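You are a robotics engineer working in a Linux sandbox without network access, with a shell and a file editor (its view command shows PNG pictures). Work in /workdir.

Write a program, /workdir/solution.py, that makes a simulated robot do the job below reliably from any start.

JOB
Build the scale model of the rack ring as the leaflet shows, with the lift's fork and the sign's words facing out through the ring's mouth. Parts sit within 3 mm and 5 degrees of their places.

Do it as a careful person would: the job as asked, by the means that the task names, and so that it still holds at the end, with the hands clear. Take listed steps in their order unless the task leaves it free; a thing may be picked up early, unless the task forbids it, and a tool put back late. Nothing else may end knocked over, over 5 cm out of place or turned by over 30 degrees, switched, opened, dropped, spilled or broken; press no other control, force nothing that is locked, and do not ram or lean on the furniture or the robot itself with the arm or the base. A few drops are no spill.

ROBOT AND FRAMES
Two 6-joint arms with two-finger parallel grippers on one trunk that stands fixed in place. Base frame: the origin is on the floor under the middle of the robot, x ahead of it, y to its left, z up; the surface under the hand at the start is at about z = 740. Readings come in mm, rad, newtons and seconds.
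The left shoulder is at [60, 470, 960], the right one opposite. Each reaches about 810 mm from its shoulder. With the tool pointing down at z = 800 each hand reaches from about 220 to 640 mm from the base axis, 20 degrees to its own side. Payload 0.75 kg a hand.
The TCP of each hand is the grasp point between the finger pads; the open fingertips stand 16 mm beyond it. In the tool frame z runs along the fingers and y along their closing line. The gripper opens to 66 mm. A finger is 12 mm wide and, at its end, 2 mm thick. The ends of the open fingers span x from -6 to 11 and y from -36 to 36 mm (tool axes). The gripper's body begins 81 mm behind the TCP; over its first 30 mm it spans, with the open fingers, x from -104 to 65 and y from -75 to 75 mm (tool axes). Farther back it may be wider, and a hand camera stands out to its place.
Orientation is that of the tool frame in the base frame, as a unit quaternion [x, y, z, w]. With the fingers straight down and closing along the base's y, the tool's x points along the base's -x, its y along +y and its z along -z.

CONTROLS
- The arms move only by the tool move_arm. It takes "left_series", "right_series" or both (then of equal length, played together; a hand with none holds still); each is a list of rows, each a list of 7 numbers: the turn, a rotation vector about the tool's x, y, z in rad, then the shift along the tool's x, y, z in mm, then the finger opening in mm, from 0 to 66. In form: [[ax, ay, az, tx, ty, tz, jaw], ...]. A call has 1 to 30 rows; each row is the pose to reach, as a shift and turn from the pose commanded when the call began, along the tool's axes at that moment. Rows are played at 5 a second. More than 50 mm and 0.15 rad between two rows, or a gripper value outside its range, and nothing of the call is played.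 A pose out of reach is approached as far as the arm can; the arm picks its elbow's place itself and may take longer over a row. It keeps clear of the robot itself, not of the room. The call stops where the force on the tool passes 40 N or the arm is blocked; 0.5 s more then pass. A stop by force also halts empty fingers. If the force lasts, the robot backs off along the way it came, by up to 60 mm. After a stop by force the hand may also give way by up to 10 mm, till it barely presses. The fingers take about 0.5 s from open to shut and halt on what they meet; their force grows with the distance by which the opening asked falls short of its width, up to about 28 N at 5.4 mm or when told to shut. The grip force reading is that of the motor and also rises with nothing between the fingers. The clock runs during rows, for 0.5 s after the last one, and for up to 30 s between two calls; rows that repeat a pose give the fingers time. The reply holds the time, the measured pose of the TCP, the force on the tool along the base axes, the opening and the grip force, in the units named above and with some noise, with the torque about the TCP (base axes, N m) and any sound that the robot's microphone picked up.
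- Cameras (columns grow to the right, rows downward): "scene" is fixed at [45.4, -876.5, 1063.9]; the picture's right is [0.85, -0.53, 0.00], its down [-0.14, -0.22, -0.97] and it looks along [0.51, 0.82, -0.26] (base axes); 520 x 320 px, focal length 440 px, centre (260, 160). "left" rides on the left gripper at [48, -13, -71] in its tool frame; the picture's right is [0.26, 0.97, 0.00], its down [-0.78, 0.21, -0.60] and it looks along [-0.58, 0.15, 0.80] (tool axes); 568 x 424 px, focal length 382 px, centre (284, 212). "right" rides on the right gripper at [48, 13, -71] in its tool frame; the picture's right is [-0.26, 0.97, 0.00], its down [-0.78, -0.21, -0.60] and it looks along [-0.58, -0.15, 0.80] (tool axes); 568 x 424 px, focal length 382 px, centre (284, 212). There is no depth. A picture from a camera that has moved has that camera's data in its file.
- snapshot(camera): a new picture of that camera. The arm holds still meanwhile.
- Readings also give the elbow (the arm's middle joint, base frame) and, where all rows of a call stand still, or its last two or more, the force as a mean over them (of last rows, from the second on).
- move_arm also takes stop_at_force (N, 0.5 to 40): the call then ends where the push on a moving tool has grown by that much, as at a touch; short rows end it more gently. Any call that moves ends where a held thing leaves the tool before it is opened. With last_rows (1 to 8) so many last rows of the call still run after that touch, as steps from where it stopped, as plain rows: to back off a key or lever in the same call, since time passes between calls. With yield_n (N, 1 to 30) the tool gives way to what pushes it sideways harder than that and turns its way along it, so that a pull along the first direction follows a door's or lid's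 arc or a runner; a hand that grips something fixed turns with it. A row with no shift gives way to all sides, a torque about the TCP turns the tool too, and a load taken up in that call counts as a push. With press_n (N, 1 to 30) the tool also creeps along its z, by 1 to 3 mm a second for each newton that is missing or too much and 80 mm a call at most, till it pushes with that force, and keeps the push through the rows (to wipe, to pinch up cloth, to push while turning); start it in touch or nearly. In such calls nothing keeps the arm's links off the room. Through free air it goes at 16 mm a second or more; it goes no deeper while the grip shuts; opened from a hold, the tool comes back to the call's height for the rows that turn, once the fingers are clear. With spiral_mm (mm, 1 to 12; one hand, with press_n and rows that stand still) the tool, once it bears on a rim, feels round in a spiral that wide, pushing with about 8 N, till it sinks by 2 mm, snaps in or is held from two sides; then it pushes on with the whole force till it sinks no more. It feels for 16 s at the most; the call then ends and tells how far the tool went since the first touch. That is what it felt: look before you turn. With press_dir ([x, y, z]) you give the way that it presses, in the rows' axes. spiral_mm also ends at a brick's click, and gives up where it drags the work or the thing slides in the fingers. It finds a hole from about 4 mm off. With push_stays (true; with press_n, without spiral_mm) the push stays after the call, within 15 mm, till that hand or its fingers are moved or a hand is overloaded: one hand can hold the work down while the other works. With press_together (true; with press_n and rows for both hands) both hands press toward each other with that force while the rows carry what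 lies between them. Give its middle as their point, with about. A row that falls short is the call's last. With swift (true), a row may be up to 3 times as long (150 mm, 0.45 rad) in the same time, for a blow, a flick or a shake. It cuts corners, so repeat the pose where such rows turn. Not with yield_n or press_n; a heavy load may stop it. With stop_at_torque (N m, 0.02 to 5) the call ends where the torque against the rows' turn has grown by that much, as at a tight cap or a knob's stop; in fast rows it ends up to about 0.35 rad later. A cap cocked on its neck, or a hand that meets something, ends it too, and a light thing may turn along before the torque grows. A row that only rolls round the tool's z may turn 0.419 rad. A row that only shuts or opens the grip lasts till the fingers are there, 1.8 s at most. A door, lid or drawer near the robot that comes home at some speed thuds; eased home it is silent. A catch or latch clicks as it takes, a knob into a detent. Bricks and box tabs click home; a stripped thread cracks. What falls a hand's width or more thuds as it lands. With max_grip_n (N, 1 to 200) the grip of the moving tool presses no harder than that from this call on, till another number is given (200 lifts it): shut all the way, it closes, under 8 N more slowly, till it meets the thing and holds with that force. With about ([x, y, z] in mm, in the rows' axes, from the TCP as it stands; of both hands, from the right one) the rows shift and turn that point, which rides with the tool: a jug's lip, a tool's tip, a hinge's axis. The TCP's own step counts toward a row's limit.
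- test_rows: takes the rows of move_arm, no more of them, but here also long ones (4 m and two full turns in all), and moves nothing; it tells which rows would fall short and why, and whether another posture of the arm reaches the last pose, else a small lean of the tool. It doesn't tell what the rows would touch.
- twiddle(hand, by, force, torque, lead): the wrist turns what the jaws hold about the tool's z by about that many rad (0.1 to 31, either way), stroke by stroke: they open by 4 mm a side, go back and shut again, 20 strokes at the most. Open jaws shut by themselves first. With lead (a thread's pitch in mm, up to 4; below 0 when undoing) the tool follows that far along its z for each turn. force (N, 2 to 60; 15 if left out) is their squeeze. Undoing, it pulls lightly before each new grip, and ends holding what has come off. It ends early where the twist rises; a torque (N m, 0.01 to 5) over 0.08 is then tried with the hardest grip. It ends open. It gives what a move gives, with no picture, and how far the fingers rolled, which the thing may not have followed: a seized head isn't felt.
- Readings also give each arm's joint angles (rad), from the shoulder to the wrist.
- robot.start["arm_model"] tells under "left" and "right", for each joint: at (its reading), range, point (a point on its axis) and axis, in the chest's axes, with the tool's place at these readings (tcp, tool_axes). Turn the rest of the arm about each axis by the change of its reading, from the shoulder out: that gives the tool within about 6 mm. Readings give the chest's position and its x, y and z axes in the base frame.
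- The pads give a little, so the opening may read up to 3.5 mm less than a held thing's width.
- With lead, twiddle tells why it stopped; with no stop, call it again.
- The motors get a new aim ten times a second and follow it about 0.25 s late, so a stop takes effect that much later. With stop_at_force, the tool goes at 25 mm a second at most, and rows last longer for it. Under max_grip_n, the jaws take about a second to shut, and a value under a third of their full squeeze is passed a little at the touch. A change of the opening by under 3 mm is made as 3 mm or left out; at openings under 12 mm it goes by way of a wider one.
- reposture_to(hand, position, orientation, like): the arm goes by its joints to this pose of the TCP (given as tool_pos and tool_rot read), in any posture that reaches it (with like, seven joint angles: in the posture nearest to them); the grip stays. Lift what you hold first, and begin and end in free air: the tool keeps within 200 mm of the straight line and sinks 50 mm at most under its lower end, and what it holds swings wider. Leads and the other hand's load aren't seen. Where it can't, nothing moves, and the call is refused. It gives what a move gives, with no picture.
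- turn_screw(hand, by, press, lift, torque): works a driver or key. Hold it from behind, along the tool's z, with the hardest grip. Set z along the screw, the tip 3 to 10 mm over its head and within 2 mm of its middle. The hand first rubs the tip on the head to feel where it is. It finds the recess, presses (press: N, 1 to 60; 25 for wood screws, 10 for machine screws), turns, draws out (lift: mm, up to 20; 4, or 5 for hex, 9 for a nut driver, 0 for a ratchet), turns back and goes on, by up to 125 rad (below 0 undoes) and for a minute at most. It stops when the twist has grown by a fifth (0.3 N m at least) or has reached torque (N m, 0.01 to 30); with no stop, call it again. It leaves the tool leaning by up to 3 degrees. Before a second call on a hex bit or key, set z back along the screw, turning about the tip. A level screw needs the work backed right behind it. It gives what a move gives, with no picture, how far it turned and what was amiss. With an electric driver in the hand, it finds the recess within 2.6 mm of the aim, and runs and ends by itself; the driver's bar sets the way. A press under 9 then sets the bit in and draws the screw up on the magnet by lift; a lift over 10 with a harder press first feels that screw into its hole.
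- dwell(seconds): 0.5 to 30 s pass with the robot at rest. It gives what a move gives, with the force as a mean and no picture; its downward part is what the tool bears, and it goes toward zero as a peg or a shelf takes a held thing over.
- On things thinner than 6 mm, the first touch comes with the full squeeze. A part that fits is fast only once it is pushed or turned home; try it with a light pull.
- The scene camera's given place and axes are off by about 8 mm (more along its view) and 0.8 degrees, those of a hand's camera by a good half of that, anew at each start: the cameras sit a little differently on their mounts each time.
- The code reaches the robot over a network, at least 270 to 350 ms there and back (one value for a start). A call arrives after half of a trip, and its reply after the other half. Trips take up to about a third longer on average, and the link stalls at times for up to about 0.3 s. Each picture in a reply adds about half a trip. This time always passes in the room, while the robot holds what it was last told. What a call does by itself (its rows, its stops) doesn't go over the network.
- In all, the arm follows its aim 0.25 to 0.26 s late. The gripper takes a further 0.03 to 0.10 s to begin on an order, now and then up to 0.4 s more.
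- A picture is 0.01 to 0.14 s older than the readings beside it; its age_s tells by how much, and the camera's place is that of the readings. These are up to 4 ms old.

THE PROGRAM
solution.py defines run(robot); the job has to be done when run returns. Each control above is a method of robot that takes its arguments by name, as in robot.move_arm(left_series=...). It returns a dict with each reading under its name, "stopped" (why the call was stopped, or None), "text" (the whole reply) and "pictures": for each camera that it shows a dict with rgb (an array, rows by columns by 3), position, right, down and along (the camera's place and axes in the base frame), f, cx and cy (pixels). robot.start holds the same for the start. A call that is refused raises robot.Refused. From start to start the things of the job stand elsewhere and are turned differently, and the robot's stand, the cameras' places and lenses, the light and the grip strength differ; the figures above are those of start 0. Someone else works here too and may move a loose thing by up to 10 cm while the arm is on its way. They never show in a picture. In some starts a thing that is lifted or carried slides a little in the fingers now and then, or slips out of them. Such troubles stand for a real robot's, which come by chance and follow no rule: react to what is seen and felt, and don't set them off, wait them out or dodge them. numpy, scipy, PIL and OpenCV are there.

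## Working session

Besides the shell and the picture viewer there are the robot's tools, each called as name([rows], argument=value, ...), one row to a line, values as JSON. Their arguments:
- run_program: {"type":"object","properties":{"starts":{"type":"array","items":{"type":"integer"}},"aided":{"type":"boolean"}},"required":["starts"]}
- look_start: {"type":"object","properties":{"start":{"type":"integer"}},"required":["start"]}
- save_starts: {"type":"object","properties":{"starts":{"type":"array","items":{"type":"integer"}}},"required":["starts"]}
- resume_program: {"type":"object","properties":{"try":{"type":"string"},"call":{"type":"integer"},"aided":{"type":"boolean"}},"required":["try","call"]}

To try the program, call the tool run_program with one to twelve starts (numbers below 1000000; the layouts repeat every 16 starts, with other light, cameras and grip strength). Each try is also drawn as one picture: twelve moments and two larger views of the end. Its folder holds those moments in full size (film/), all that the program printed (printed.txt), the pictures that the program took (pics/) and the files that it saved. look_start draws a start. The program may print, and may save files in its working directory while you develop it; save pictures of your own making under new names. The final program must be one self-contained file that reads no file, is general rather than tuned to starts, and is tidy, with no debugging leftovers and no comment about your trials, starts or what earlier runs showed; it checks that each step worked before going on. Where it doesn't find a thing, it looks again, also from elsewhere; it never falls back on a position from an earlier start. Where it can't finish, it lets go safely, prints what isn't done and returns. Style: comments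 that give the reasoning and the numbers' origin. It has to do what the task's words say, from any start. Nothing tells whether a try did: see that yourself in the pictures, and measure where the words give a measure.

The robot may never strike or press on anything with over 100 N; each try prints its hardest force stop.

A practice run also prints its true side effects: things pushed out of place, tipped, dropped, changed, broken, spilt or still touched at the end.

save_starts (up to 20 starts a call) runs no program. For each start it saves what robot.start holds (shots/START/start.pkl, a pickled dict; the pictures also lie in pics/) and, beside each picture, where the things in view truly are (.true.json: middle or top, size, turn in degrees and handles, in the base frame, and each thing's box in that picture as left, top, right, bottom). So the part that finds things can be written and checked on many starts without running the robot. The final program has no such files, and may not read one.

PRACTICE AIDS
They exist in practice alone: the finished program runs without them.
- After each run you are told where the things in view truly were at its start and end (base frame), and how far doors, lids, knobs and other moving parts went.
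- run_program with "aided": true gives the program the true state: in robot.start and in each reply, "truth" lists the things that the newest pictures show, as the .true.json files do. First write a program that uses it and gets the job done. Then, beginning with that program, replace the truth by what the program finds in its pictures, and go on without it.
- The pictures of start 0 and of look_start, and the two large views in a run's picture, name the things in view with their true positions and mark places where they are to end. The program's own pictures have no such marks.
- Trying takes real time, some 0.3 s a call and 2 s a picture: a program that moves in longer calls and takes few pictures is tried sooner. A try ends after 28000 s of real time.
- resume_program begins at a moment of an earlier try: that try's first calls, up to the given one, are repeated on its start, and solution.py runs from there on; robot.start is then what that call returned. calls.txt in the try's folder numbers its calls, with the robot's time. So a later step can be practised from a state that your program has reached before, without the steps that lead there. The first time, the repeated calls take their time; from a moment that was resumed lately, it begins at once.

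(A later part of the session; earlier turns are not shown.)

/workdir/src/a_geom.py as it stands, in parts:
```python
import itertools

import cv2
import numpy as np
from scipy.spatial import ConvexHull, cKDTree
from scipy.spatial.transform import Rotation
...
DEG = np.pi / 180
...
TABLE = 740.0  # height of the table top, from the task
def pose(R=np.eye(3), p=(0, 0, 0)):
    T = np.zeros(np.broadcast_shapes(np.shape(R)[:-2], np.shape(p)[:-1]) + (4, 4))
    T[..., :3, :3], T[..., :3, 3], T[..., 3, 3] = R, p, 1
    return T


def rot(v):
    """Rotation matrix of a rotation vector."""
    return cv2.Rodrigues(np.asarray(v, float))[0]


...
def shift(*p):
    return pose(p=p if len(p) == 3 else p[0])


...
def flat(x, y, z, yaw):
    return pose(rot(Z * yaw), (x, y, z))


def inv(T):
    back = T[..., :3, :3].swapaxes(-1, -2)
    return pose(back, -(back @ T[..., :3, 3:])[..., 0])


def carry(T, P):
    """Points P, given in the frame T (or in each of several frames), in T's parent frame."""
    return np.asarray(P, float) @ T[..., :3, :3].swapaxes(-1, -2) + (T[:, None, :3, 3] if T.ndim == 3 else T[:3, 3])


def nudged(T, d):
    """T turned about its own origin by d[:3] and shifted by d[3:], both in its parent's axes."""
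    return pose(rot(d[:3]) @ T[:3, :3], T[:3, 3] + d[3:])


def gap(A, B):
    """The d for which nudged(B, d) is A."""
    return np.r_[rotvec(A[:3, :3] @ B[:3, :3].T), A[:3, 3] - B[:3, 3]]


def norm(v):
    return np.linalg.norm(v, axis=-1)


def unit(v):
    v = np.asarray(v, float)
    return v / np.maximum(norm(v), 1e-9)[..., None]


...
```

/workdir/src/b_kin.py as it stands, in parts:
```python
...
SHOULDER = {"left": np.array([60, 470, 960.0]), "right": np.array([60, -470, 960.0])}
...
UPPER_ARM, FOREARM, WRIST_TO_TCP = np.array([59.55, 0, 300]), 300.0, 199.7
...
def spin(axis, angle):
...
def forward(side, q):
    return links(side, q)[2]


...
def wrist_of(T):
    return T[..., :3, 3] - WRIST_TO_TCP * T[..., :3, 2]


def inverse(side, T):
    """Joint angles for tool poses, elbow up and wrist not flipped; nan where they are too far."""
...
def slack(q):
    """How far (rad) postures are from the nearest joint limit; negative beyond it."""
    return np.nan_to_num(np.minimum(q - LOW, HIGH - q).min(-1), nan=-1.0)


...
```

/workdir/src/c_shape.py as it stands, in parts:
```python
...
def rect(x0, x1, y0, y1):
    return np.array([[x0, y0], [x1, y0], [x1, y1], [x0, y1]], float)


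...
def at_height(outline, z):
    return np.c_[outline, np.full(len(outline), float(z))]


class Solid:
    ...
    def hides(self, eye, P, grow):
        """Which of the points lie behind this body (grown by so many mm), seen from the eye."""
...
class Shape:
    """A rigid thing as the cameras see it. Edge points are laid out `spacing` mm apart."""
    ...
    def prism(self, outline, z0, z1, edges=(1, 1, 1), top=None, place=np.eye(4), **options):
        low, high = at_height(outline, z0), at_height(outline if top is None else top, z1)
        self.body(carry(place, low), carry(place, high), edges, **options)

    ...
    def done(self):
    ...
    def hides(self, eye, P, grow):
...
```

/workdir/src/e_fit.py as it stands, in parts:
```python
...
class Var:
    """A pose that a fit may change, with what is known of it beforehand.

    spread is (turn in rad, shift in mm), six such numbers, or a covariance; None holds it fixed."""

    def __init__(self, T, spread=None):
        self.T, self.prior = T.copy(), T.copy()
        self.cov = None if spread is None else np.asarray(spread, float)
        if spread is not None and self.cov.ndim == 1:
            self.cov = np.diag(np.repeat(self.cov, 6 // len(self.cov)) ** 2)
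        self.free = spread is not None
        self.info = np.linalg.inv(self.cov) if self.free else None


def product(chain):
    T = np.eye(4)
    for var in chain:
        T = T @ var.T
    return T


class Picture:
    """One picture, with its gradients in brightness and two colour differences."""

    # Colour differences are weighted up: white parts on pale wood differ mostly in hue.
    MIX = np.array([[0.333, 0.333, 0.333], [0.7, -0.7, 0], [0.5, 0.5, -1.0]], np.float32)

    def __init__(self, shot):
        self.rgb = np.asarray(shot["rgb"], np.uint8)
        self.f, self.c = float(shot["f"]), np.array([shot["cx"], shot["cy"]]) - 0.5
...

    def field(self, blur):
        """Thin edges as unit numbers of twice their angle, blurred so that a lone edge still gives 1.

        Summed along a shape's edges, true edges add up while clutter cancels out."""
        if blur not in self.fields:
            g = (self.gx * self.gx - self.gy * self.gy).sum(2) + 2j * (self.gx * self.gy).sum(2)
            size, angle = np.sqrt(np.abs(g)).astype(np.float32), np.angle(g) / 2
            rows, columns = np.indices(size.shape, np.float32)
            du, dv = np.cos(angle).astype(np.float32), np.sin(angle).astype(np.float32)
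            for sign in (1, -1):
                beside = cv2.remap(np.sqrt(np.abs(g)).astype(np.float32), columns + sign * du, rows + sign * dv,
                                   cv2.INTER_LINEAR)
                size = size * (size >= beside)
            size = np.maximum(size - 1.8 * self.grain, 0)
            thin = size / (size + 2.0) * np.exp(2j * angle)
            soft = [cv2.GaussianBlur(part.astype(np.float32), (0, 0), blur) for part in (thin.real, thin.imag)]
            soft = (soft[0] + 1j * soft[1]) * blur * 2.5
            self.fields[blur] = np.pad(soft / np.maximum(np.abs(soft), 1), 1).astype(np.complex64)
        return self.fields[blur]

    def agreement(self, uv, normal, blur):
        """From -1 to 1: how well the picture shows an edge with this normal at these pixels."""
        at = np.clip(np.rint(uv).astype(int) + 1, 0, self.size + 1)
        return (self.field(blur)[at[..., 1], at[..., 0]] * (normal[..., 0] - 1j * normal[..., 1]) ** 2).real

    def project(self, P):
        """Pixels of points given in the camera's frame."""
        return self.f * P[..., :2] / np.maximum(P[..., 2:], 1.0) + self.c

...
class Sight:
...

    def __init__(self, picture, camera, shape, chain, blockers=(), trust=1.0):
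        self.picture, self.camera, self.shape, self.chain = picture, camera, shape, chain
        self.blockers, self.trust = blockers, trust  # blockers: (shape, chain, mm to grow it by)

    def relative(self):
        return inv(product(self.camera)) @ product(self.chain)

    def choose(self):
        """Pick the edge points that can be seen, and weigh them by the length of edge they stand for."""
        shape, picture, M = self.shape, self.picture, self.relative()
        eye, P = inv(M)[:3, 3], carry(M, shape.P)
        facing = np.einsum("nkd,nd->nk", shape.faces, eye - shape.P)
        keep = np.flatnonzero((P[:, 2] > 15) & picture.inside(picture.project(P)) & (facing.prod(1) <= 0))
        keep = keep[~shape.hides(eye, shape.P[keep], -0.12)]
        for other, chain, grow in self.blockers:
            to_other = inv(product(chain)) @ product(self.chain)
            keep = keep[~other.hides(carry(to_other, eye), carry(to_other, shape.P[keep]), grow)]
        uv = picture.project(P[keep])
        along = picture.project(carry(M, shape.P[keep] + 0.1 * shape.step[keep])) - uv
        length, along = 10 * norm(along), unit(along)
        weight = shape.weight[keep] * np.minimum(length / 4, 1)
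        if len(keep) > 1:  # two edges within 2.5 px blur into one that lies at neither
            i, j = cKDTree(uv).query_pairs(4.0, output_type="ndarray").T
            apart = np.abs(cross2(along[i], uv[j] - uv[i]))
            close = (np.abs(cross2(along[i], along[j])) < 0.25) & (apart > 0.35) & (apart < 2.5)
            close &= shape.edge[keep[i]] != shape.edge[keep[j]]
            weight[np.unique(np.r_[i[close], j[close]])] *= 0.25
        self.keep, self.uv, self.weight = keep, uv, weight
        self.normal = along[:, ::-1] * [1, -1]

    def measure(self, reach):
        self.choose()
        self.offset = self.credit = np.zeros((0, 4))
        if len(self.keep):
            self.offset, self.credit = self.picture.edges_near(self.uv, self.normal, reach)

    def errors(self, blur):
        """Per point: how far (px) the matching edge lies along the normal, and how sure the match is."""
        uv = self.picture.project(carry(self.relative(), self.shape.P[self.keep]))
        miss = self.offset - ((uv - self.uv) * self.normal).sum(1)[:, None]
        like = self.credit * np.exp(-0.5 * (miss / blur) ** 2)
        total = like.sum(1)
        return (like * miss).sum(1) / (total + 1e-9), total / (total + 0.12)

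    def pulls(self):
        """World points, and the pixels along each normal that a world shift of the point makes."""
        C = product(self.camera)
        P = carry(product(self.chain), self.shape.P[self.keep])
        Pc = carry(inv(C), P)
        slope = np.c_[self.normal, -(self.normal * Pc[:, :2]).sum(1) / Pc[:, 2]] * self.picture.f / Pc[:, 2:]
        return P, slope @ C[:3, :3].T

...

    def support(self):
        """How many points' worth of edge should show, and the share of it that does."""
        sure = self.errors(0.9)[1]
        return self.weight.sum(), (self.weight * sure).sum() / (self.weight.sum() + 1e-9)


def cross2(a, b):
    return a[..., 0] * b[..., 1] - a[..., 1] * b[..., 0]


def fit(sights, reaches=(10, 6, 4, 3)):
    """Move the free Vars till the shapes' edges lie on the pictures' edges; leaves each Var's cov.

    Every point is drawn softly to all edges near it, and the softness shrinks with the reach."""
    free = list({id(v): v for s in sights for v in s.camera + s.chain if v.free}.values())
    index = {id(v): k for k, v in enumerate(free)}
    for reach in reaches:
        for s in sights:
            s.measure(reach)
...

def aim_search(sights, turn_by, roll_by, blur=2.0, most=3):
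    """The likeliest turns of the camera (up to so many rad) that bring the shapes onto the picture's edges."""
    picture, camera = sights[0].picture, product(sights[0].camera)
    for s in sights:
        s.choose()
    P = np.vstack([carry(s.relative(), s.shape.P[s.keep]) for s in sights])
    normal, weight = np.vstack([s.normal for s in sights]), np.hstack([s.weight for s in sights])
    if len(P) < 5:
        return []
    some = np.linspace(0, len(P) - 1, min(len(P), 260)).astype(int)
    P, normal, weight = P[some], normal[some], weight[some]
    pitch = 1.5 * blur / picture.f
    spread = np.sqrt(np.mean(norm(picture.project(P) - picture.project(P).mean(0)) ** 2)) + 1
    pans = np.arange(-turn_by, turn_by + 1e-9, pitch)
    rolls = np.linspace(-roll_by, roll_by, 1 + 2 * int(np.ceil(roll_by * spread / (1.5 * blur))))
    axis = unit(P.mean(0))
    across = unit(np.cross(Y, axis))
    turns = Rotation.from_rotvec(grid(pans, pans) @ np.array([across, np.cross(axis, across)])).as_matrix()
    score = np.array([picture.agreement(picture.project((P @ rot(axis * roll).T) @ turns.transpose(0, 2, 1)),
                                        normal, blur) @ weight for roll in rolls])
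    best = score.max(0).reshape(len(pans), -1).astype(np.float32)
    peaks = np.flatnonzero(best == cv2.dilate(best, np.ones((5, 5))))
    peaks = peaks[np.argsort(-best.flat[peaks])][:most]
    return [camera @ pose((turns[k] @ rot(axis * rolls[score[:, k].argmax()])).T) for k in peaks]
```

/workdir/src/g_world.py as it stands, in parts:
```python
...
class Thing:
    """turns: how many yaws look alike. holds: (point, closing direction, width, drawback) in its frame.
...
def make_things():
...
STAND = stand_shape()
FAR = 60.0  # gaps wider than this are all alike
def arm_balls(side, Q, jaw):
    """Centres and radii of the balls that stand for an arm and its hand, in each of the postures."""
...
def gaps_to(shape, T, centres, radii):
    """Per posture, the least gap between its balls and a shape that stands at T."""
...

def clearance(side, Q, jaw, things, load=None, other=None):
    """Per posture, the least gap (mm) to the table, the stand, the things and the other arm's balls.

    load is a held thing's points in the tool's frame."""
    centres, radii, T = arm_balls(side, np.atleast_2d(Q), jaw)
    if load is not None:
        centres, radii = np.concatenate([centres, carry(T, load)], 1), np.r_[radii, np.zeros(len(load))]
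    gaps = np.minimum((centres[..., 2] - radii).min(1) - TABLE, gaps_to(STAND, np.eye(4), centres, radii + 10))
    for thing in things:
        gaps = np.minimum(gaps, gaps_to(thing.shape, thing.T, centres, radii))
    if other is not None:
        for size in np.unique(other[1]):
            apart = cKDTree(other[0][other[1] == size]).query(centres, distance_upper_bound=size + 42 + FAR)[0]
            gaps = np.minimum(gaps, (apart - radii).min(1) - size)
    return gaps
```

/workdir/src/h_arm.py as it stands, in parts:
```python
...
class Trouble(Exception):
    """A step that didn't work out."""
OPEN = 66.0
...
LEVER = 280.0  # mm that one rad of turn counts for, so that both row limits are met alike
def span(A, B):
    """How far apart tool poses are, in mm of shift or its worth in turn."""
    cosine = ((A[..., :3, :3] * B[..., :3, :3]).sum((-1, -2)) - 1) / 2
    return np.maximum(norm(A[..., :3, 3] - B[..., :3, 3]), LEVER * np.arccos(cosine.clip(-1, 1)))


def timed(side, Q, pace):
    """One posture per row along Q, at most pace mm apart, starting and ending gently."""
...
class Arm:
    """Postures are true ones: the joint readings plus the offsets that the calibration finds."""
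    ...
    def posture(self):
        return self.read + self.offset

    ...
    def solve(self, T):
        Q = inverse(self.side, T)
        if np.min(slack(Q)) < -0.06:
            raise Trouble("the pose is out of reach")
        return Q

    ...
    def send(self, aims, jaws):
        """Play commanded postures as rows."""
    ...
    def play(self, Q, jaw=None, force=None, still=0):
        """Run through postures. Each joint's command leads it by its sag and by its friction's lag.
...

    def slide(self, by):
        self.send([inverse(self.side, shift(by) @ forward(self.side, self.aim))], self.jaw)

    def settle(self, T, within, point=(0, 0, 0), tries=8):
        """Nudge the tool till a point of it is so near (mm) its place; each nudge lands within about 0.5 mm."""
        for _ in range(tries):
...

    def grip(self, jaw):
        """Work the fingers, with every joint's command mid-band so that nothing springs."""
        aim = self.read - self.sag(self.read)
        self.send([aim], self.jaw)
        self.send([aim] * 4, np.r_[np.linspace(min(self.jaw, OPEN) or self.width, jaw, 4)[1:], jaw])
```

```bash
cd /workdir && python - <<'E'
s=open('src/e_fit.py').read()
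# thin edges cached on their own
old=s[s.index("    def field(self, blur):"):s.index("    def agreement(")]
new='''    @functools.cached_property
    def thin(self):
        """Edges, one pixel wide, as numbers of size up to 1 whose angle is twice their normal's.

        Summed along a shape's edges, true edges then add up while clutter cancels out."""
        g = (self.gx * self.gx - self.gy * self.gy).sum(2) + 2j * (self.gx * self.gy).sum(2)
        full, angle = np.sqrt(np.abs(g)).astype(np.float32), np.angle(g).astype(np.float32) / 2
        rows, columns = np.indices(full.shape, np.float32)
        size = np.maximum(full - 1.8 * self.grain, 0)
        for sign in (1, -1):
            size *= full >= cv2.remap(full, columns + sign * np.cos(angle), rows + sign * np.sin(angle), cv2.INTER_LINEAR)
        return size / (size + 2) * np.exp(2j * angle)

    def field(self, blur):
        if blur not in self.fields:
            self.fields[blur] = np.pad(soften(self.thin, blur), 1)
        return self.fields[blur]

'''
s=s.replace(old,new)
s=s.replace('''class Picture:''','''def soften(edges, blur):
    """Blur a field of edges so that a lone edge keeps its size, and no crowd of them passes 1."""
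    soft = cv2.GaussianBlur(np.dstack([edges.real, edges.imag]).astype(np.float32), (0, 0), blur) * blur * 2.5
    soft /= np.maximum(norm(soft), 1)[..., None]
    return soft[..., 0] + 1j * soft[..., 1]


class Picture:''')
old=s[s.index("    def pulls(self):"):s.index("    def support(self):")]
new='''    def equations(self, index, sure, noise):
        """The px that each free Var's nudges move the points across their edges, and the points' weights."""
        C = product(self.camera)
        P = carry(product(self.chain), self.shape.P[self.keep])
        Pc = carry(inv(C), P)
        slope = np.c_[self.normal, -(self.normal * Pc[:, :2]).sum(1) / Pc[:, 2]] * self.picture.f / Pc[:, 2:]
        slope = slope @ C[:3, :3].T
        # Points of one edge share its errors, so a long edge counts less than its points.
        w, edge = self.weight * sure, self.shape.edge[self.keep]
        w = w / (1 + np.bincount(edge, w)[edge] / 12) / noise ** 2
        return leverage(self.chain, P, slope, index) - leverage(self.camera, P, slope, index), w

'''
s=s.replace(old,new)
s=s.replace('''def soften(''','''def leverage(chain, P, direction, index):
    """How far the nudges of a chain's free Vars move world points along the given directions."""
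    J, parent = np.zeros((len(P), 6 * len(index))), np.eye(4)
    for var in chain:
        here = parent @ var.T
        if var in index:
            k, R = 6 * index[var], parent[:3, :3]
            J[:, k:k + 6] += np.c_[np.cross(P - here[:3, 3], direction) @ R, direction @ R]
        parent = here
    return J


def soften(''')
s=s.replace("blockers=(), trust=1.0):","blockers=()):").replace("        self.blockers, self.trust = blockers, trust  #","        self.blockers = blockers  #")
old=s[s.index("def fit(sights"):s.index("def aim_search(")]
new='''def free_vars(sights):
    return {v: k for k, v in enumerate(dict.fromkeys(v for s in sights for v in s.camera + s.chain if v.free))}


def fit(sights, reaches):
    """Move the free Vars till the shapes' edges lie on the pictures' edges; returns their covariance.

    Every point is drawn softly to all edges near it, and the softness shrinks with the reach (px)."""
    index = free_vars(sights)
    for reach in reaches:
        for s in sights:
            s.measure(reach)
        for blur in np.geomspace(reach / 2, max(reach / 5, 0.6), 4):
            H = block_diag(*(v.info for v in index))
            g = H @ np.concatenate([gap(v.prior, v.T) for v in index])
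            for s in sights:
                if len(s.keep):
                    miss, sure = s.errors(blur)
                    J, w = s.equations(index, sure, 0.6 * blur)
                    H += J.T @ (w[:, None] * J)
                    g += J.T @ (w * miss)
            for v, step in zip(index, np.linalg.solve(H, g).reshape(-1, 6)):
                v.T = nudged(v.T, step)
    return np.linalg.inv(H)


def support(sights):
    """How many points' worth of edge should show, and the share of it that does."""
    due = found = 0.0
    for s in sights:
        s.measure(3)
        due, found = due + s.weight.sum(), found + s.weight @ s.errors(0.9)[1]
    return due, found / (due + 1e-9)


'''
s=s.replace(old,new)
old=s[s.index("    def support(self):"):s.index("def cross2(")]
s=s.replace(old,'''    def colours(self):
        """For each coloured patch in view, whether the picture shows that colour there."""
        M, seen = self.relative(), []
        eye = inv(M)[:3, 3]
        P = np.array([p for _, p, _ in self.shape.patches]).reshape(-1, 3)
        uv = self.picture.project(carry(M, P))
        for k in self.unhidden(eye, P, np.flatnonzero(self.picture.inside(uv))):
            colour, point, normal = self.shape.patches[k]
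            if unit(eye - point) @ normal > 0.25:
                seen.append(is_colour(colour, cv2.getRectSubPix(self.picture.rgb, (3, 3), tuple(uv[k])).mean((0, 1))))
        return seen


def is_colour(name, rgb):
    """Told by ratios, with wide limits, as light and colour cast vary."""
    r, g, b = rgb + 4.0
    return {"red": r > 1.7 * g and g < 1.45 * b, "orange": r > 1.45 * g and g > 1.45 * b,
            "green": g > 1.25 * r and g > 1.15 * b, "blue": b > 1.5 * r and b > 1.15 * g,
            "pale": max(r, g, b) < 1.4 * min(r, g, b) and g > 60, "dark": max(r, g, b) < 110}[name]


''')
old=s[s.index("        keep = keep[~shape.hides(eye"):s.index("        uv = picture.project(P[keep])")]
s=s.replace(old,"        keep = self.unhidden(eye, shape.P, keep)\n")
s=s.replace('''    def choose(self):''','''    def unhidden(self, eye, P, keep):
        keep = keep[~self.shape.hides(eye, P[keep], -0.12)]
        here = product(self.chain)
        for other, chain, grow in self.blockers:
            if len(keep):
                to_other = inv(product(chain)) @ here
                keep = keep[~other.hides(carry(to_other, eye), carry(to_other, P[keep]), grow)]
        return keep

    def choose(self):''')
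s=s.replace('''    spread is (turn in rad, shift in mm), six such numbers, or a covariance; None holds it fixed."""

    def __init__(self, T, spread=None):
        self.T, self.prior = T.copy(), T.copy()
        self.cov = None if spread is None else np.asarray(spread, float)
        if spread is not None and self.cov.ndim == 1:
            self.cov = np.diag(np.repeat(self.cov, 6 // len(self.cov)) ** 2)
        self.free = spread is not None
        self.info = np.linalg.inv(self.cov) if self.free else None
''','''    spread is the doubt in its three turns (degrees) and its three shifts (mm); None holds it fixed."""

    def __init__(self, T, spread=None):
        self.T, self.prior, self.free = T, T, spread is not None
        if self.free:
            self.info = np.diag((np.asarray(spread) * np.repeat([DEG, 1], 3)) ** -2)
''')
open('src/e_fit.py','w').write(s)
s=open('src/a_geom.py').read()
s=s.replace("import itertools\n","import functools\nimport itertools\n").replace("from scipy.spatial import Conv","from scipy.linalg import block_diag\nfrom scipy.optimize import least_squares\nfrom scipy.sparse.csgraph import shortest_path\nfrom scipy.spatial import Conv")
open('src/a_geom.py','w').write(s)
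E
cat > src/f_find.py <<'E'
class Chart:
    """The edges of several pictures, projected down onto level planes, for finding things that stand.

    A thing's level edges fall on one another at their own height only, so other edges fade."""

    def __init__(self, pictures, cameras, area, cell):
        self.origin, self.cell = np.array(area[::2], float), cell
        self.size = ((np.array(area[1::2]) - self.origin) / cell).astype(int)
        self.shots, self.levels = [], {}
        for picture, camera in zip(pictures, cameras):
            v, u = np.nonzero(np.abs(picture.thin) > 0.15)
            edges, uv = picture.thin[v, u], np.c_[u, v] - picture.c
            along = np.c_[-np.sin(np.angle(edges) / 2), np.cos(np.angle(edges) / 2)]
            rays = [np.c_[(uv + k * along) / picture.f, np.ones(len(uv))] @ camera[:3, :3].T for k in (0, 1)]
            steep = unit(rays[0])[:, 2] < -0.35
            self.shots.append((picture, camera, np.abs(edges[steep]), [r[steep, :2] / r[steep, 2:] for r in rays]))

    def level(self, z):
        if z not in self.levels:
            total, cover = 0, 0
            cells = self.origin + self.cell * np.indices(self.size).reshape(2, -1).T
            for picture, camera, strength, slopes in self.shots:
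                a, b = ((camera[:2, 3] + (z - camera[2, 3]) * slope - self.origin) / self.cell for slope in slopes)
                total = total + soften(splat(a, b - a, strength, self.size), 1.2)
                P = carry(inv(camera), at_height(cells, z))
                cover = cover + (picture.inside(picture.project(P)) & (P @ camera[2, :3] < -0.35 * norm(P)))
            mean = total / (cover.reshape(self.size) + 0.3)
            self.levels[z] = np.dstack([mean.real, mean.imag]).astype(np.float32)
        return self.levels[z]

    def candidates(self, shape, turns, floor, most):
        """The poses, standing at that height, in which a shape's chief level edges match best."""
        chief = (np.abs(shape.step[:, 2]) < 1e-6) & (shape.weight == 1)
        P, step = shape.P[chief], shape.step[chief]
        half = int(norm(P[:, :2]).max() / self.cell) + 2
        best, best_yaw = np.full(self.size, -1, np.float32), np.zeros(self.size)
        for yaw in np.linspace(0, 2 * np.pi / turns, int(np.pi * half / turns), endpoint=False):
            score, R = 0, rot(Z * yaw)[:2, :2]
            for z in np.unique(P[:, 2].round()):
                at = P[:, 2].round() == z
                mask = splat(P[at, :2] @ R.T / self.cell + half, step[at, :2] @ R.T, 1.0, (2 * half + 1,) * 2)
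                field = cv2.copyMakeBorder(self.level(round(floor + z)), *[half] * 4, cv2.BORDER_CONSTANT)
                score = score + cv2.matchTemplate(field, np.dstack([mask.real, mask.imag]).astype(np.float32), cv2.TM_CCORR)
            best_yaw[score > best] = yaw
            best = np.maximum(best, score)
        peaks = np.argwhere(best == cv2.dilate(best, np.ones((7, 7))))
        peaks = peaks[np.argsort(-best[tuple(peaks.T)])[:most]]
        return [flat(*(self.origin + self.cell * at), floor, best_yaw[tuple(at)]) for at in peaks]


def splat(points, steps, strength, size):
    """Short pieces of edge summed into cells, each by its length and twice its angle."""
    at = np.rint(points).astype(int)
    inside = ((at >= 0) & (at < size)).all(1)
    value = (strength * (steps[:, 0] + 1j * steps[:, 1]) ** 2 / np.maximum(norm(steps), 1e-9))[inside]
    cell = np.ravel_multi_index(at[inside].T, size)
    return sum(k * np.bincount(cell, part, np.prod(size)) for k, part in ((1, value.real), (1j, value.imag))).reshape(size)


E
python - <<'E'
s=open('/workdir/src/h_arm.py').read()
old=s[s.index("    def slide(self"):s.index("    def grip(self")]
new='''    def slide(self, by):
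        """Shift the command without turning it. Such steps land within about 0.5 mm, twice as well as others."""
        self.send([inverse(self.side, shift(by) @ forward(self.side, self.aim))], self.jaw)

'''
s=s.replace(old,new)
open('/workdir/src/h_arm.py','w').write(s)
E
cat > src/i_bench.py <<'E'
# ======================================================================================
# Getting about the bench
# ======================================================================================

MARGIN = 24.0  # mm kept clear in quick moves: sag, trailing and cut corners take up to about 15
POINTING_DOWN = pose(np.diag([-1.0, 1, -1]))


def keep_out(x0, x1, height):
    """A block across the whole table, for space that hasn't been looked at yet."""
    shape = Shape(1e3)
    shape.prism(rect(x0, x1, -900, 900), 0, height)
    block = Thing("unseen", shape.done())
    block.T = shift(0, 0, TABLE)
    return block


class Bench:
    def __init__(self, robot):
        self.robot, self.things = robot, make_things()
        self.board = self.things["board"]
        self.arms = [Arm(robot, side) for side in SHOULDER]
        self.rng = np.random.default_rng(0)
        # No part is over 120 mm high; the leaflet, 265 mm high, stands at the back.
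        self.unseen = [keep_out(150, 1200, 135), keep_out(600, 1200, 280)]

    def other(self, arm):
        return self.arms[arm is self.arms[0]]

    def obstacles(self, *but):
        return [thing for thing in self.things.values() if thing.T is not None and thing not in but] + self.unseen

    def balls(self, arm, Q=None):
        """An arm as an obstacle, swollen because the robot keeps its own distance from itself."""
        centres, radii, _ = arm_balls(arm.side, np.atleast_2d(arm.posture() if Q is None else Q), arm.jaw)
        return centres.reshape(-1, 3), np.tile(np.ceil(radii / 15) * 15 + 15, len(centres))

    def gaps(self, arm, Q, jaw, balls):
        load = carry(arm.hold, arm.load.dots) if arm.load else None
        return clearance(arm.side, Q, jaw, self.obstacles(arm.load), load, balls)

    def leg(self, arm, a, b):
        """Postures from a to b, straight in the joints; the wrist keeps a load upright where it can."""
        length = max(span(*forward(arm.side, np.array([a, b]))), 450 * np.abs(a - b).max())
        Q = np.linspace(a, b, 3 + int(length / 14))
        if arm.load:
            T = forward(arm.side, Q)
            up = (T @ arm.hold)[:, :3, 2]
            wanted = unit(np.linspace(up[0], up[-1], len(Q)))
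            turns = unit(np.cross(up, wanted)) * np.arccos((up * wanted).sum(1).clip(-1, 1))[:, None]
            R = Rotation.from_rotvec(turns).as_matrix() @ T[:, :3, :3]
            level = inverse(arm.side, pose(R, wrist_of(T) + WRIST_TO_TCP * R[..., 2]))
            if slack(level).min() > -0.06 and np.abs(np.diff(level, axis=0)).max() < 0.2:
                return level
        return Q

    def route(self, arm, goal, jaw):
        """The shortest clear chain of legs, by way of raised postures where needed; None if there is none."""
        ends, balls = np.array([arm.posture(), goal]), self.balls(self.other(arm))
        poses, direct = forward(arm.side, ends), self.leg(arm, *ends)
        room = self.gaps(arm, ends, jaw, balls)
        bases = forward(arm.side, direct[np.linspace(0, len(direct) - 1, 4).astype(int)])
        vias = [shift(Z * up + back * unit((SHOULDER[arm.side] - T[:3, 3]) * [1, 1, 0])) @ T
                for T in bases for up, back in ((45, 0), (90, 0), (140, 20), (200, 50), (90, 90), (170, 140), (30, 70))]
        vias = inverse(arm.side, np.array(vias))
        vias = np.vstack([vias[slack(vias) > 0], self.home(arm)])
        nodes = np.vstack([ends, vias[self.gaps(arm, vias, jaw, balls) > min(MARGIN, room.min() + 8)]])
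        T = forward(arm.side, nodes)
        cost = np.maximum(span(T[:, None], T), LEVER * np.abs(nodes[:, None] - nodes).max(-1)) + 120  # a stop's worth
        legs = {}
        for _ in range(80):
            length, before = shortest_path(cost, indices=0, return_predecessors=True)
            if not np.isfinite(length[1]):
                break
            chain = [1]
            while chain[0]:
                chain.insert(0, before[chain[0]])
            for i, j in zip(chain, chain[1:]):
                if (i, j) not in legs:
                    legs[i, j] = Q = self.leg(arm, nodes[i], nodes[j])
                    # Near the ends, where it is slow, the way may be as narrow as they are.
                    need = (room - 2 + 0.2 * span(forward(arm.side, Q)[:, None], poses)).min(1)
                    if (self.gaps(arm, Q, jaw, balls) < np.minimum(need, MARGIN)).any():
                        cost[i, j] = np.inf
                        break
            else:
                return [legs[step] for step in zip(chain, chain[1:])]
        return None

    def home(self, arm):
        """High over the arm's own side, out of the other's way."""
        return inverse(arm.side, shift(330, 0.85 * SHOULDER[arm.side][1], 1010) @ POINTING_DOWN)

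    def travel(self, arm, goal, jaw=None, may_park=True):
        jaw = arm.jaw if jaw is None else jaw
        wide = max(jaw, arm.width)
        clear = clearance(arm.side, goal, wide, [], other=self.balls(self.other(arm)), table=False)[0] > 0.5 * MARGIN
        legs = self.route(arm, goal, wide) if clear else None
        if legs is None and may_park and not self.other(arm).load:
            self.park(self.other(arm))
            legs = self.route(arm, goal, wide)
        if legs is None:
            raise Trouble(f"no clear way for the {arm.side} arm")
        rows = [timed(arm.side, Q, 30 if arm.load else 37) for Q in legs]
        arm.play(np.vstack([np.vstack([Q, Q[-1]]) for Q in rows]), jaw)

    def park(self, arm):
        if np.abs(arm.posture() - self.home(arm)).max() > 0.1:
            self.travel(arm, self.home(arm), may_park=False)

    def viewpoints(self, arm, target, distance, steepness, balls=None, most=150):
        """Clear postures that aim the arm's camera at a point, from within these distances and angles."""
        around, roll = self.rng.uniform(0, 2 * np.pi, (2, 4000))
        R = spin(2, around) @ spin(1, (90 + self.rng.uniform(*steepness, 4000)) * DEG) @ spin(2, roll)
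        Q = inverse(arm.side, pose(R, target - self.rng.uniform(*distance, (4000, 1)) * R[..., 2]) @ inv(arm.mount))
        Q = Q[slack(Q) > 0.06][:4 * most]
        return Q[self.gaps(arm, Q, OPEN, balls) > MARGIN + 2][:most] if len(Q) else Q


E
python - <<'E'
s=open('/workdir/src/g_world.py').read()
s=s.replace('''def clearance(side, Q, jaw, things, load=None, other=None):''','''def clearance(side, Q, jaw, things, load=None, other=None, table=True):''')
s=s.replace('''    gaps = np.minimum((centres[..., 2] - radii).min(1) - TABLE, gaps_to(STAND, np.eye(4), centres, radii + 10))
''','''    gaps = np.full(len(centres), FAR)
    if table:
        gaps = np.minimum((centres[..., 2] - radii).min(1) - TABLE, gaps_to(STAND, np.eye(4), centres, radii + 10))
''')
open('/workdir/src/g_world.py','w').write(s)
E
grep -n "pulls\|trust\|\.cov" src/*.py
```

```text
(no output)
```

```bash
cd /workdir && ls -la . src tools && wc -l src/*.py && cat tools/mk.sh && cat src/a_geom.py src/b_kin.py
```

```text
.:
total 88
drwxr-xr-x 10 agent agent  4096 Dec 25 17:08 .
drwxr-xr-x 22 root  root   4096 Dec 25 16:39 ..
drwxr-xr-x  2 agent agent  4096 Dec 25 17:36 data
drwxr-xr-x  2 agent agent  4096 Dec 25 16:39 pics
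drwxr-xr-x 13 agent agent  4096 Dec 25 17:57 runs
drwxr-xr-x 18 agent agent  4096 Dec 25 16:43 shots
-rw-r--r--  1 agent agent 46625 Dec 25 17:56 solution.py
drwxr-xr-x  2 agent agent  4096 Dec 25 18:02 src
drwxr-xr-x  3 agent agent  4096 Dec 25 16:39 start0
drwxr-xr-x  2 agent agent  4096 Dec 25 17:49 tools
drwxr-xr-x  2 agent agent  4096 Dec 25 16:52 view

src:
total 84
drwxr-xr-x  2 agent agent  4096 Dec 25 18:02 .
drwxr-xr-x 10 agent agent  4096 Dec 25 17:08 ..
-rw-r--r--  1 agent agent  2078 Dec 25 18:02 a_geom.py
-rw-r--r--  1 agent agent  4570 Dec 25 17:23 b_kin.py
-rw-r--r--  1 agent agent  5509 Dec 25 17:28 c_shape.py
-rw-r--r--  1 agent agent  8377 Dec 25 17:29 d_parts.py
-rw-r--r--  1 agent agent 13010 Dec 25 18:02 e_fit.py
-rw-r--r--  1 agent agent  3583 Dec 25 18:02 f_find.py
-rw-r--r--  1 agent agent  6305 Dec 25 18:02 g_world.py
-rw-r--r--  1 agent agent  6537 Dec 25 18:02 h_arm.py
-rw-r--r--  1 agent agent  6220 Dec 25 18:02 i_bench.py

tools:
total 116
drwxr-xr-x  2 agent agent 4096 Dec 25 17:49 .
drwxr-xr-x 10 agent agent 4096 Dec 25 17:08 ..
-rw-r--r--  1 agent agent 1596 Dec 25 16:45 base0.py
-rw-r--r--  1 agent agent 1955 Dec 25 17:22 cal2.py
-rw-r--r--  1 agent agent 1353 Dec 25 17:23 cal3.py
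-rw-r--r--  1 agent agent  604 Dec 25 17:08 calfit.py
-rw-r--r--  1 agent agent 1664 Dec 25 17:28 chk_hand.py
-rw-r--r--  1 agent agent  658 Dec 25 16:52 crops.py
-rw-r--r--  1 agent agent 1252 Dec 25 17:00 dev.py
-rw-r--r--  1 agent agent 1108 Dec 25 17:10 errfit.py
-rw-r--r--  1 agent agent 5174 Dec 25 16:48 expl.py
-rw-r--r--  1 agent agent 1821 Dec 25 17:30 feas.py
-rw-r--r--  1 agent agent  863 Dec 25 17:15 fit_board.py
-rw-r--r--  1 agent agent 2503 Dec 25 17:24 fit_finger.py
-rw-r--r--  1 agent agent 1959 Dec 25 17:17 fit_rack.py
-rw-r--r--  1 agent agent  718 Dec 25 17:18 fit_rack2.py
-rw-r--r--  1 agent agent 1196 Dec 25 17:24 fit_small.py
-rw-r--r--  1 agent agent 1107 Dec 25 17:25 fit_small2.py
-rw-r--r--  1 agent agent 1610 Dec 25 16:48 kin.py
-rw-r--r--  1 agent agent  923 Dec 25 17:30 layout.py
-rw-r--r--  1 agent agent  839 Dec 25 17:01 m_board.py
-rw-r--r--  1 agent agent 1632 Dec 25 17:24 m_small.py
-rwxr-xr-x  1 agent agent  194 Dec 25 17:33 mk.sh
-rw-r--r--  1 agent agent  548 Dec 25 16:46 mont.py
-rw-r--r--  1 agent agent 2364 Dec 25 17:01 pfit.py
-rw-r--r--  1 agent agent  336 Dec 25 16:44 up.py
-rw-r--r--  1 agent agent 1584 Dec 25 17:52 x_fric.py
-rw-r--r--  1 agent agent  979 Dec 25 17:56 x_servo.py
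   84 src/a_geom.py
   94 src/b_kin.py
  133 src/c_shape.py
  192 src/d_parts.py
  262 src/e_fit.py
   59 src/f_find.py
  125 src/g_world.py
  132 src/h_arm.py
  119 src/i_bench.py
 1200 total
#!/bin/bash
# builds solution.py from the sources, plus any extra files given
cd /workdir; cat src/*.py "$@" > solution.py; python -c "import ast;ast.parse(open('/workdir/solution.py').read())"
import functools
import itertools

import cv2
import numpy as np
from scipy.linalg import block_diag
from scipy.optimize import least_squares
from scipy.sparse.csgraph import shortest_path
from scipy.spatial import ConvexHull, cKDTree
from scipy.spatial.transform import Rotation

# ======================================================================================
# Poses: 4 x 4 matrices, millimetres and radians
# ======================================================================================

DEG = np.pi / 180
X, Y, Z = np.eye(3)
TABLE = 740.0  # height of the table top, from the task


def pose(R=np.eye(3), p=(0, 0, 0)):
    T = np.zeros(np.broadcast_shapes(np.shape(R)[:-2], np.shape(p)[:-1]) + (4, 4))
    T[..., :3, :3], T[..., :3, 3], T[..., 3, 3] = R, p, 1
    return T


def rot(v):
    """Rotation matrix of a rotation vector."""
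    return cv2.Rodrigues(np.asarray(v, float))[0]


def rotvec(R):
    return Rotation.from_matrix(R).as_rotvec()


def shift(*p):
    return pose(p=p if len(p) == 3 else p[0])


def turn(v):
    return pose(rot(v))


def flat(x, y, z, yaw):
    return pose(rot(Z * yaw), (x, y, z))


def inv(T):
    back = T[..., :3, :3].swapaxes(-1, -2)
    return pose(back, -(back @ T[..., :3, 3:])[..., 0])


def carry(T, P):
    """Points P, given in the frame T (or in each of several frames), in T's parent frame."""
    return np.asarray(P, float) @ T[..., :3, :3].swapaxes(-1, -2) + (T[:, None, :3, 3] if T.ndim == 3 else T[:3, 3])


def nudged(T, d):
    """T turned about its own origin by d[:3] and shifted by d[3:], both in its parent's axes."""
    return pose(rot(d[:3]) @ T[:3, :3], T[:3, 3] + d[3:])


def gap(A, B):
    """The d for which nudged(B, d) is A."""
    return np.r_[rotvec(A[:3, :3] @ B[:3, :3].T), A[:3, 3] - B[:3, 3]]


def norm(v):
    return np.linalg.norm(v, axis=-1)


def unit(v):
    v = np.asarray(v, float)
    return v / np.maximum(norm(v), 1e-9)[..., None]


def yaw_of(T):
    return np.arctan2(T[1, 0], T[0, 0])


def grid(*axes):
    return np.array(list(itertools.product(*axes)), float)


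# ======================================================================================
# Kinematics of the arms, for many postures at once (lengths as in robot.start["arm_model"])
# ======================================================================================

SHOULDER = {"left": np.array([60, 470, 960.0]), "right": np.array([60, -470, 960.0])}
SENSE = {"left": -1, "right": 1}  # the left arm counts its three roll joints the other way
UPPER_ARM, FOREARM, WRIST_TO_TCP = np.array([59.55, 0, 300]), 300.0, 199.7
FLANGE_TO_TOOL = np.array([[0, 0, 1], [0, 1, 0], [-1, 0, 0.0]])
# The joint ranges, drawn in so that sag and offsets never push a command past a limit. Elbow and
# wrist pitch also keep away from the stretched postures, where small tool moves need large turns.
LOW = np.array([-2.9, -1.6, 0.5, -2.85, 0.25, -2.88])
HIGH = np.array([2.9, 1.12, 2.7, 2.85, 2.03, 2.88])


def spin(axis, angle):
    R = np.zeros(np.shape(angle) + (3, 3))
    i, j = (axis + 1) % 3, (axis + 2) % 3
    R[..., axis, axis] = 1
    R[..., i, i] = R[..., j, j] = np.cos(angle)
    R[..., j, i] = np.sin(angle)
    R[..., i, j] = -R[..., j, i]
    return R


def links(side, q):
    """Each joint's axis, a point on it, and the tool's pose."""
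    g, q = SENSE[side], np.asarray(q, float)
    base = spin(2, g * q[..., 0])
    upper = base @ spin(1, q[..., 1])
    fore = upper @ spin(1, q[..., 2] - np.pi / 2)
    rolled = fore @ spin(0, g * q[..., 3])
    hand = rolled @ spin(1, q[..., 4]) @ spin(0, g * q[..., 5])
    elbow = SHOULDER[side] + upper @ UPPER_ARM
    wrist = elbow + FOREARM * fore[..., 0]
    shoulder = np.broadcast_to(SHOULDER[side], elbow.shape)
    axes = [g * base[..., 2], base[..., 1], base[..., 1], g * fore[..., 0], rolled[..., 1], g * hand[..., 0]]
    return (np.stack(axes, -2), np.stack([shoulder, shoulder, elbow, wrist, wrist, wrist], -2),
            pose(hand @ FLANGE_TO_TOOL, wrist + WRIST_TO_TCP * hand[..., 0]))


def forward(side, q):
    return links(side, q)[2]


def jacobian(side, q):
    """The tool's turn and shift (as in nudged) per rad of each joint."""
    axes, points, T = links(side, q)
    return np.c_[axes, np.cross(axes, T[:3, 3] - points)].T


def wrist_of(T):
    return T[..., :3, 3] - WRIST_TO_TCP * T[..., :3, 2]


def inverse(side, T):
    """Joint angles for tool poses, elbow up and wrist not flipped; nan where they are too far."""
    g, w = SENSE[side], wrist_of(T) - SHOULDER[side]
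    upper, crook = norm(UPPER_ARM), np.arctan2(UPPER_ARM[0], UPPER_ARM[2])
    bend = (norm(w) ** 2 - upper ** 2 - FOREARM ** 2) / (2 * upper * FOREARM)
    bend = np.arccos(np.where(np.abs(bend) <= 1, bend, np.nan))
    heading = np.arctan2(w[..., 1], w[..., 0])
    lean = np.arctan2(norm(w[..., :2]), w[..., 2]) - np.arctan2(FOREARM * np.sin(bend), upper + FOREARM * np.cos(bend))
    M = (spin(2, heading) @ spin(1, lean + bend - np.pi / 2)).swapaxes(-1, -2) @ T[..., :3, :3] @ FLANGE_TO_TOOL.T
    return np.stack([g * heading, lean - crook, bend + crook, g * np.arctan2(M[..., 1, 0], -M[..., 2, 0]),
                     np.arccos(M[..., 0, 0].clip(-1, 1)), g * np.arctan2(M[..., 0, 1], M[..., 0, 2])], -1)


def slack(q):
    """How far (rad) postures are from the nearest joint limit; negative beyond it."""
    return np.nan_to_num(np.minimum(q - LOW, HIGH - q).min(-1), nan=-1.0)


def joints_read(side, reply):
    """The joint angles, sharpened by the tool's and elbow's positions, which have finer digits."""
    coarse = np.array(reply[side + "_joint angles"])[[0, 1, 3, 4, 5, 6]]
    axes, points, T = links(side, coarse)
    read = pose(Rotation.from_quat(reply[side + "_tool_rot"]).as_matrix(), reply[side + "_tool_pos"])
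    elbow = np.cross(axes, points[2] - points).T * [1, 1, 0, 0, 0, 0]
    A = np.vstack([np.eye(6), jacobian(side, coarse), elbow])
    b = np.r_[np.zeros(6), gap(read, T), reply[side + "_elbow"] - points[2]]
    noise = np.repeat([4e-4, 4e-4, 8e-4, 0.1, 0.2], 3)
    return coarse + np.linalg.lstsq(A / noise[:, None], b / noise, rcond=None)[0]


def gravity(side, q):
    """The torque (N m) that the arm's own weight puts on each joint; masses as usual for such an arm."""
    axes, points, T = links(side, q)
    shoulder, elbow, wrist = points[1:4]
    weights = [(1, 7.8, 0.3 * shoulder + 0.7 * elbow), (2, 7.2, 0.4 * elbow + 0.6 * wrist),
               (4, 1.2, carry(T, [0, 0, -155])), (5, 5.9, carry(T, [-12, 0, -95]))]
    return sum((np.arange(6) <= last) * (np.cross(at - points, -Z * newtons) * axes).sum(1)
               for last, newtons, at in weights) / 1000
```

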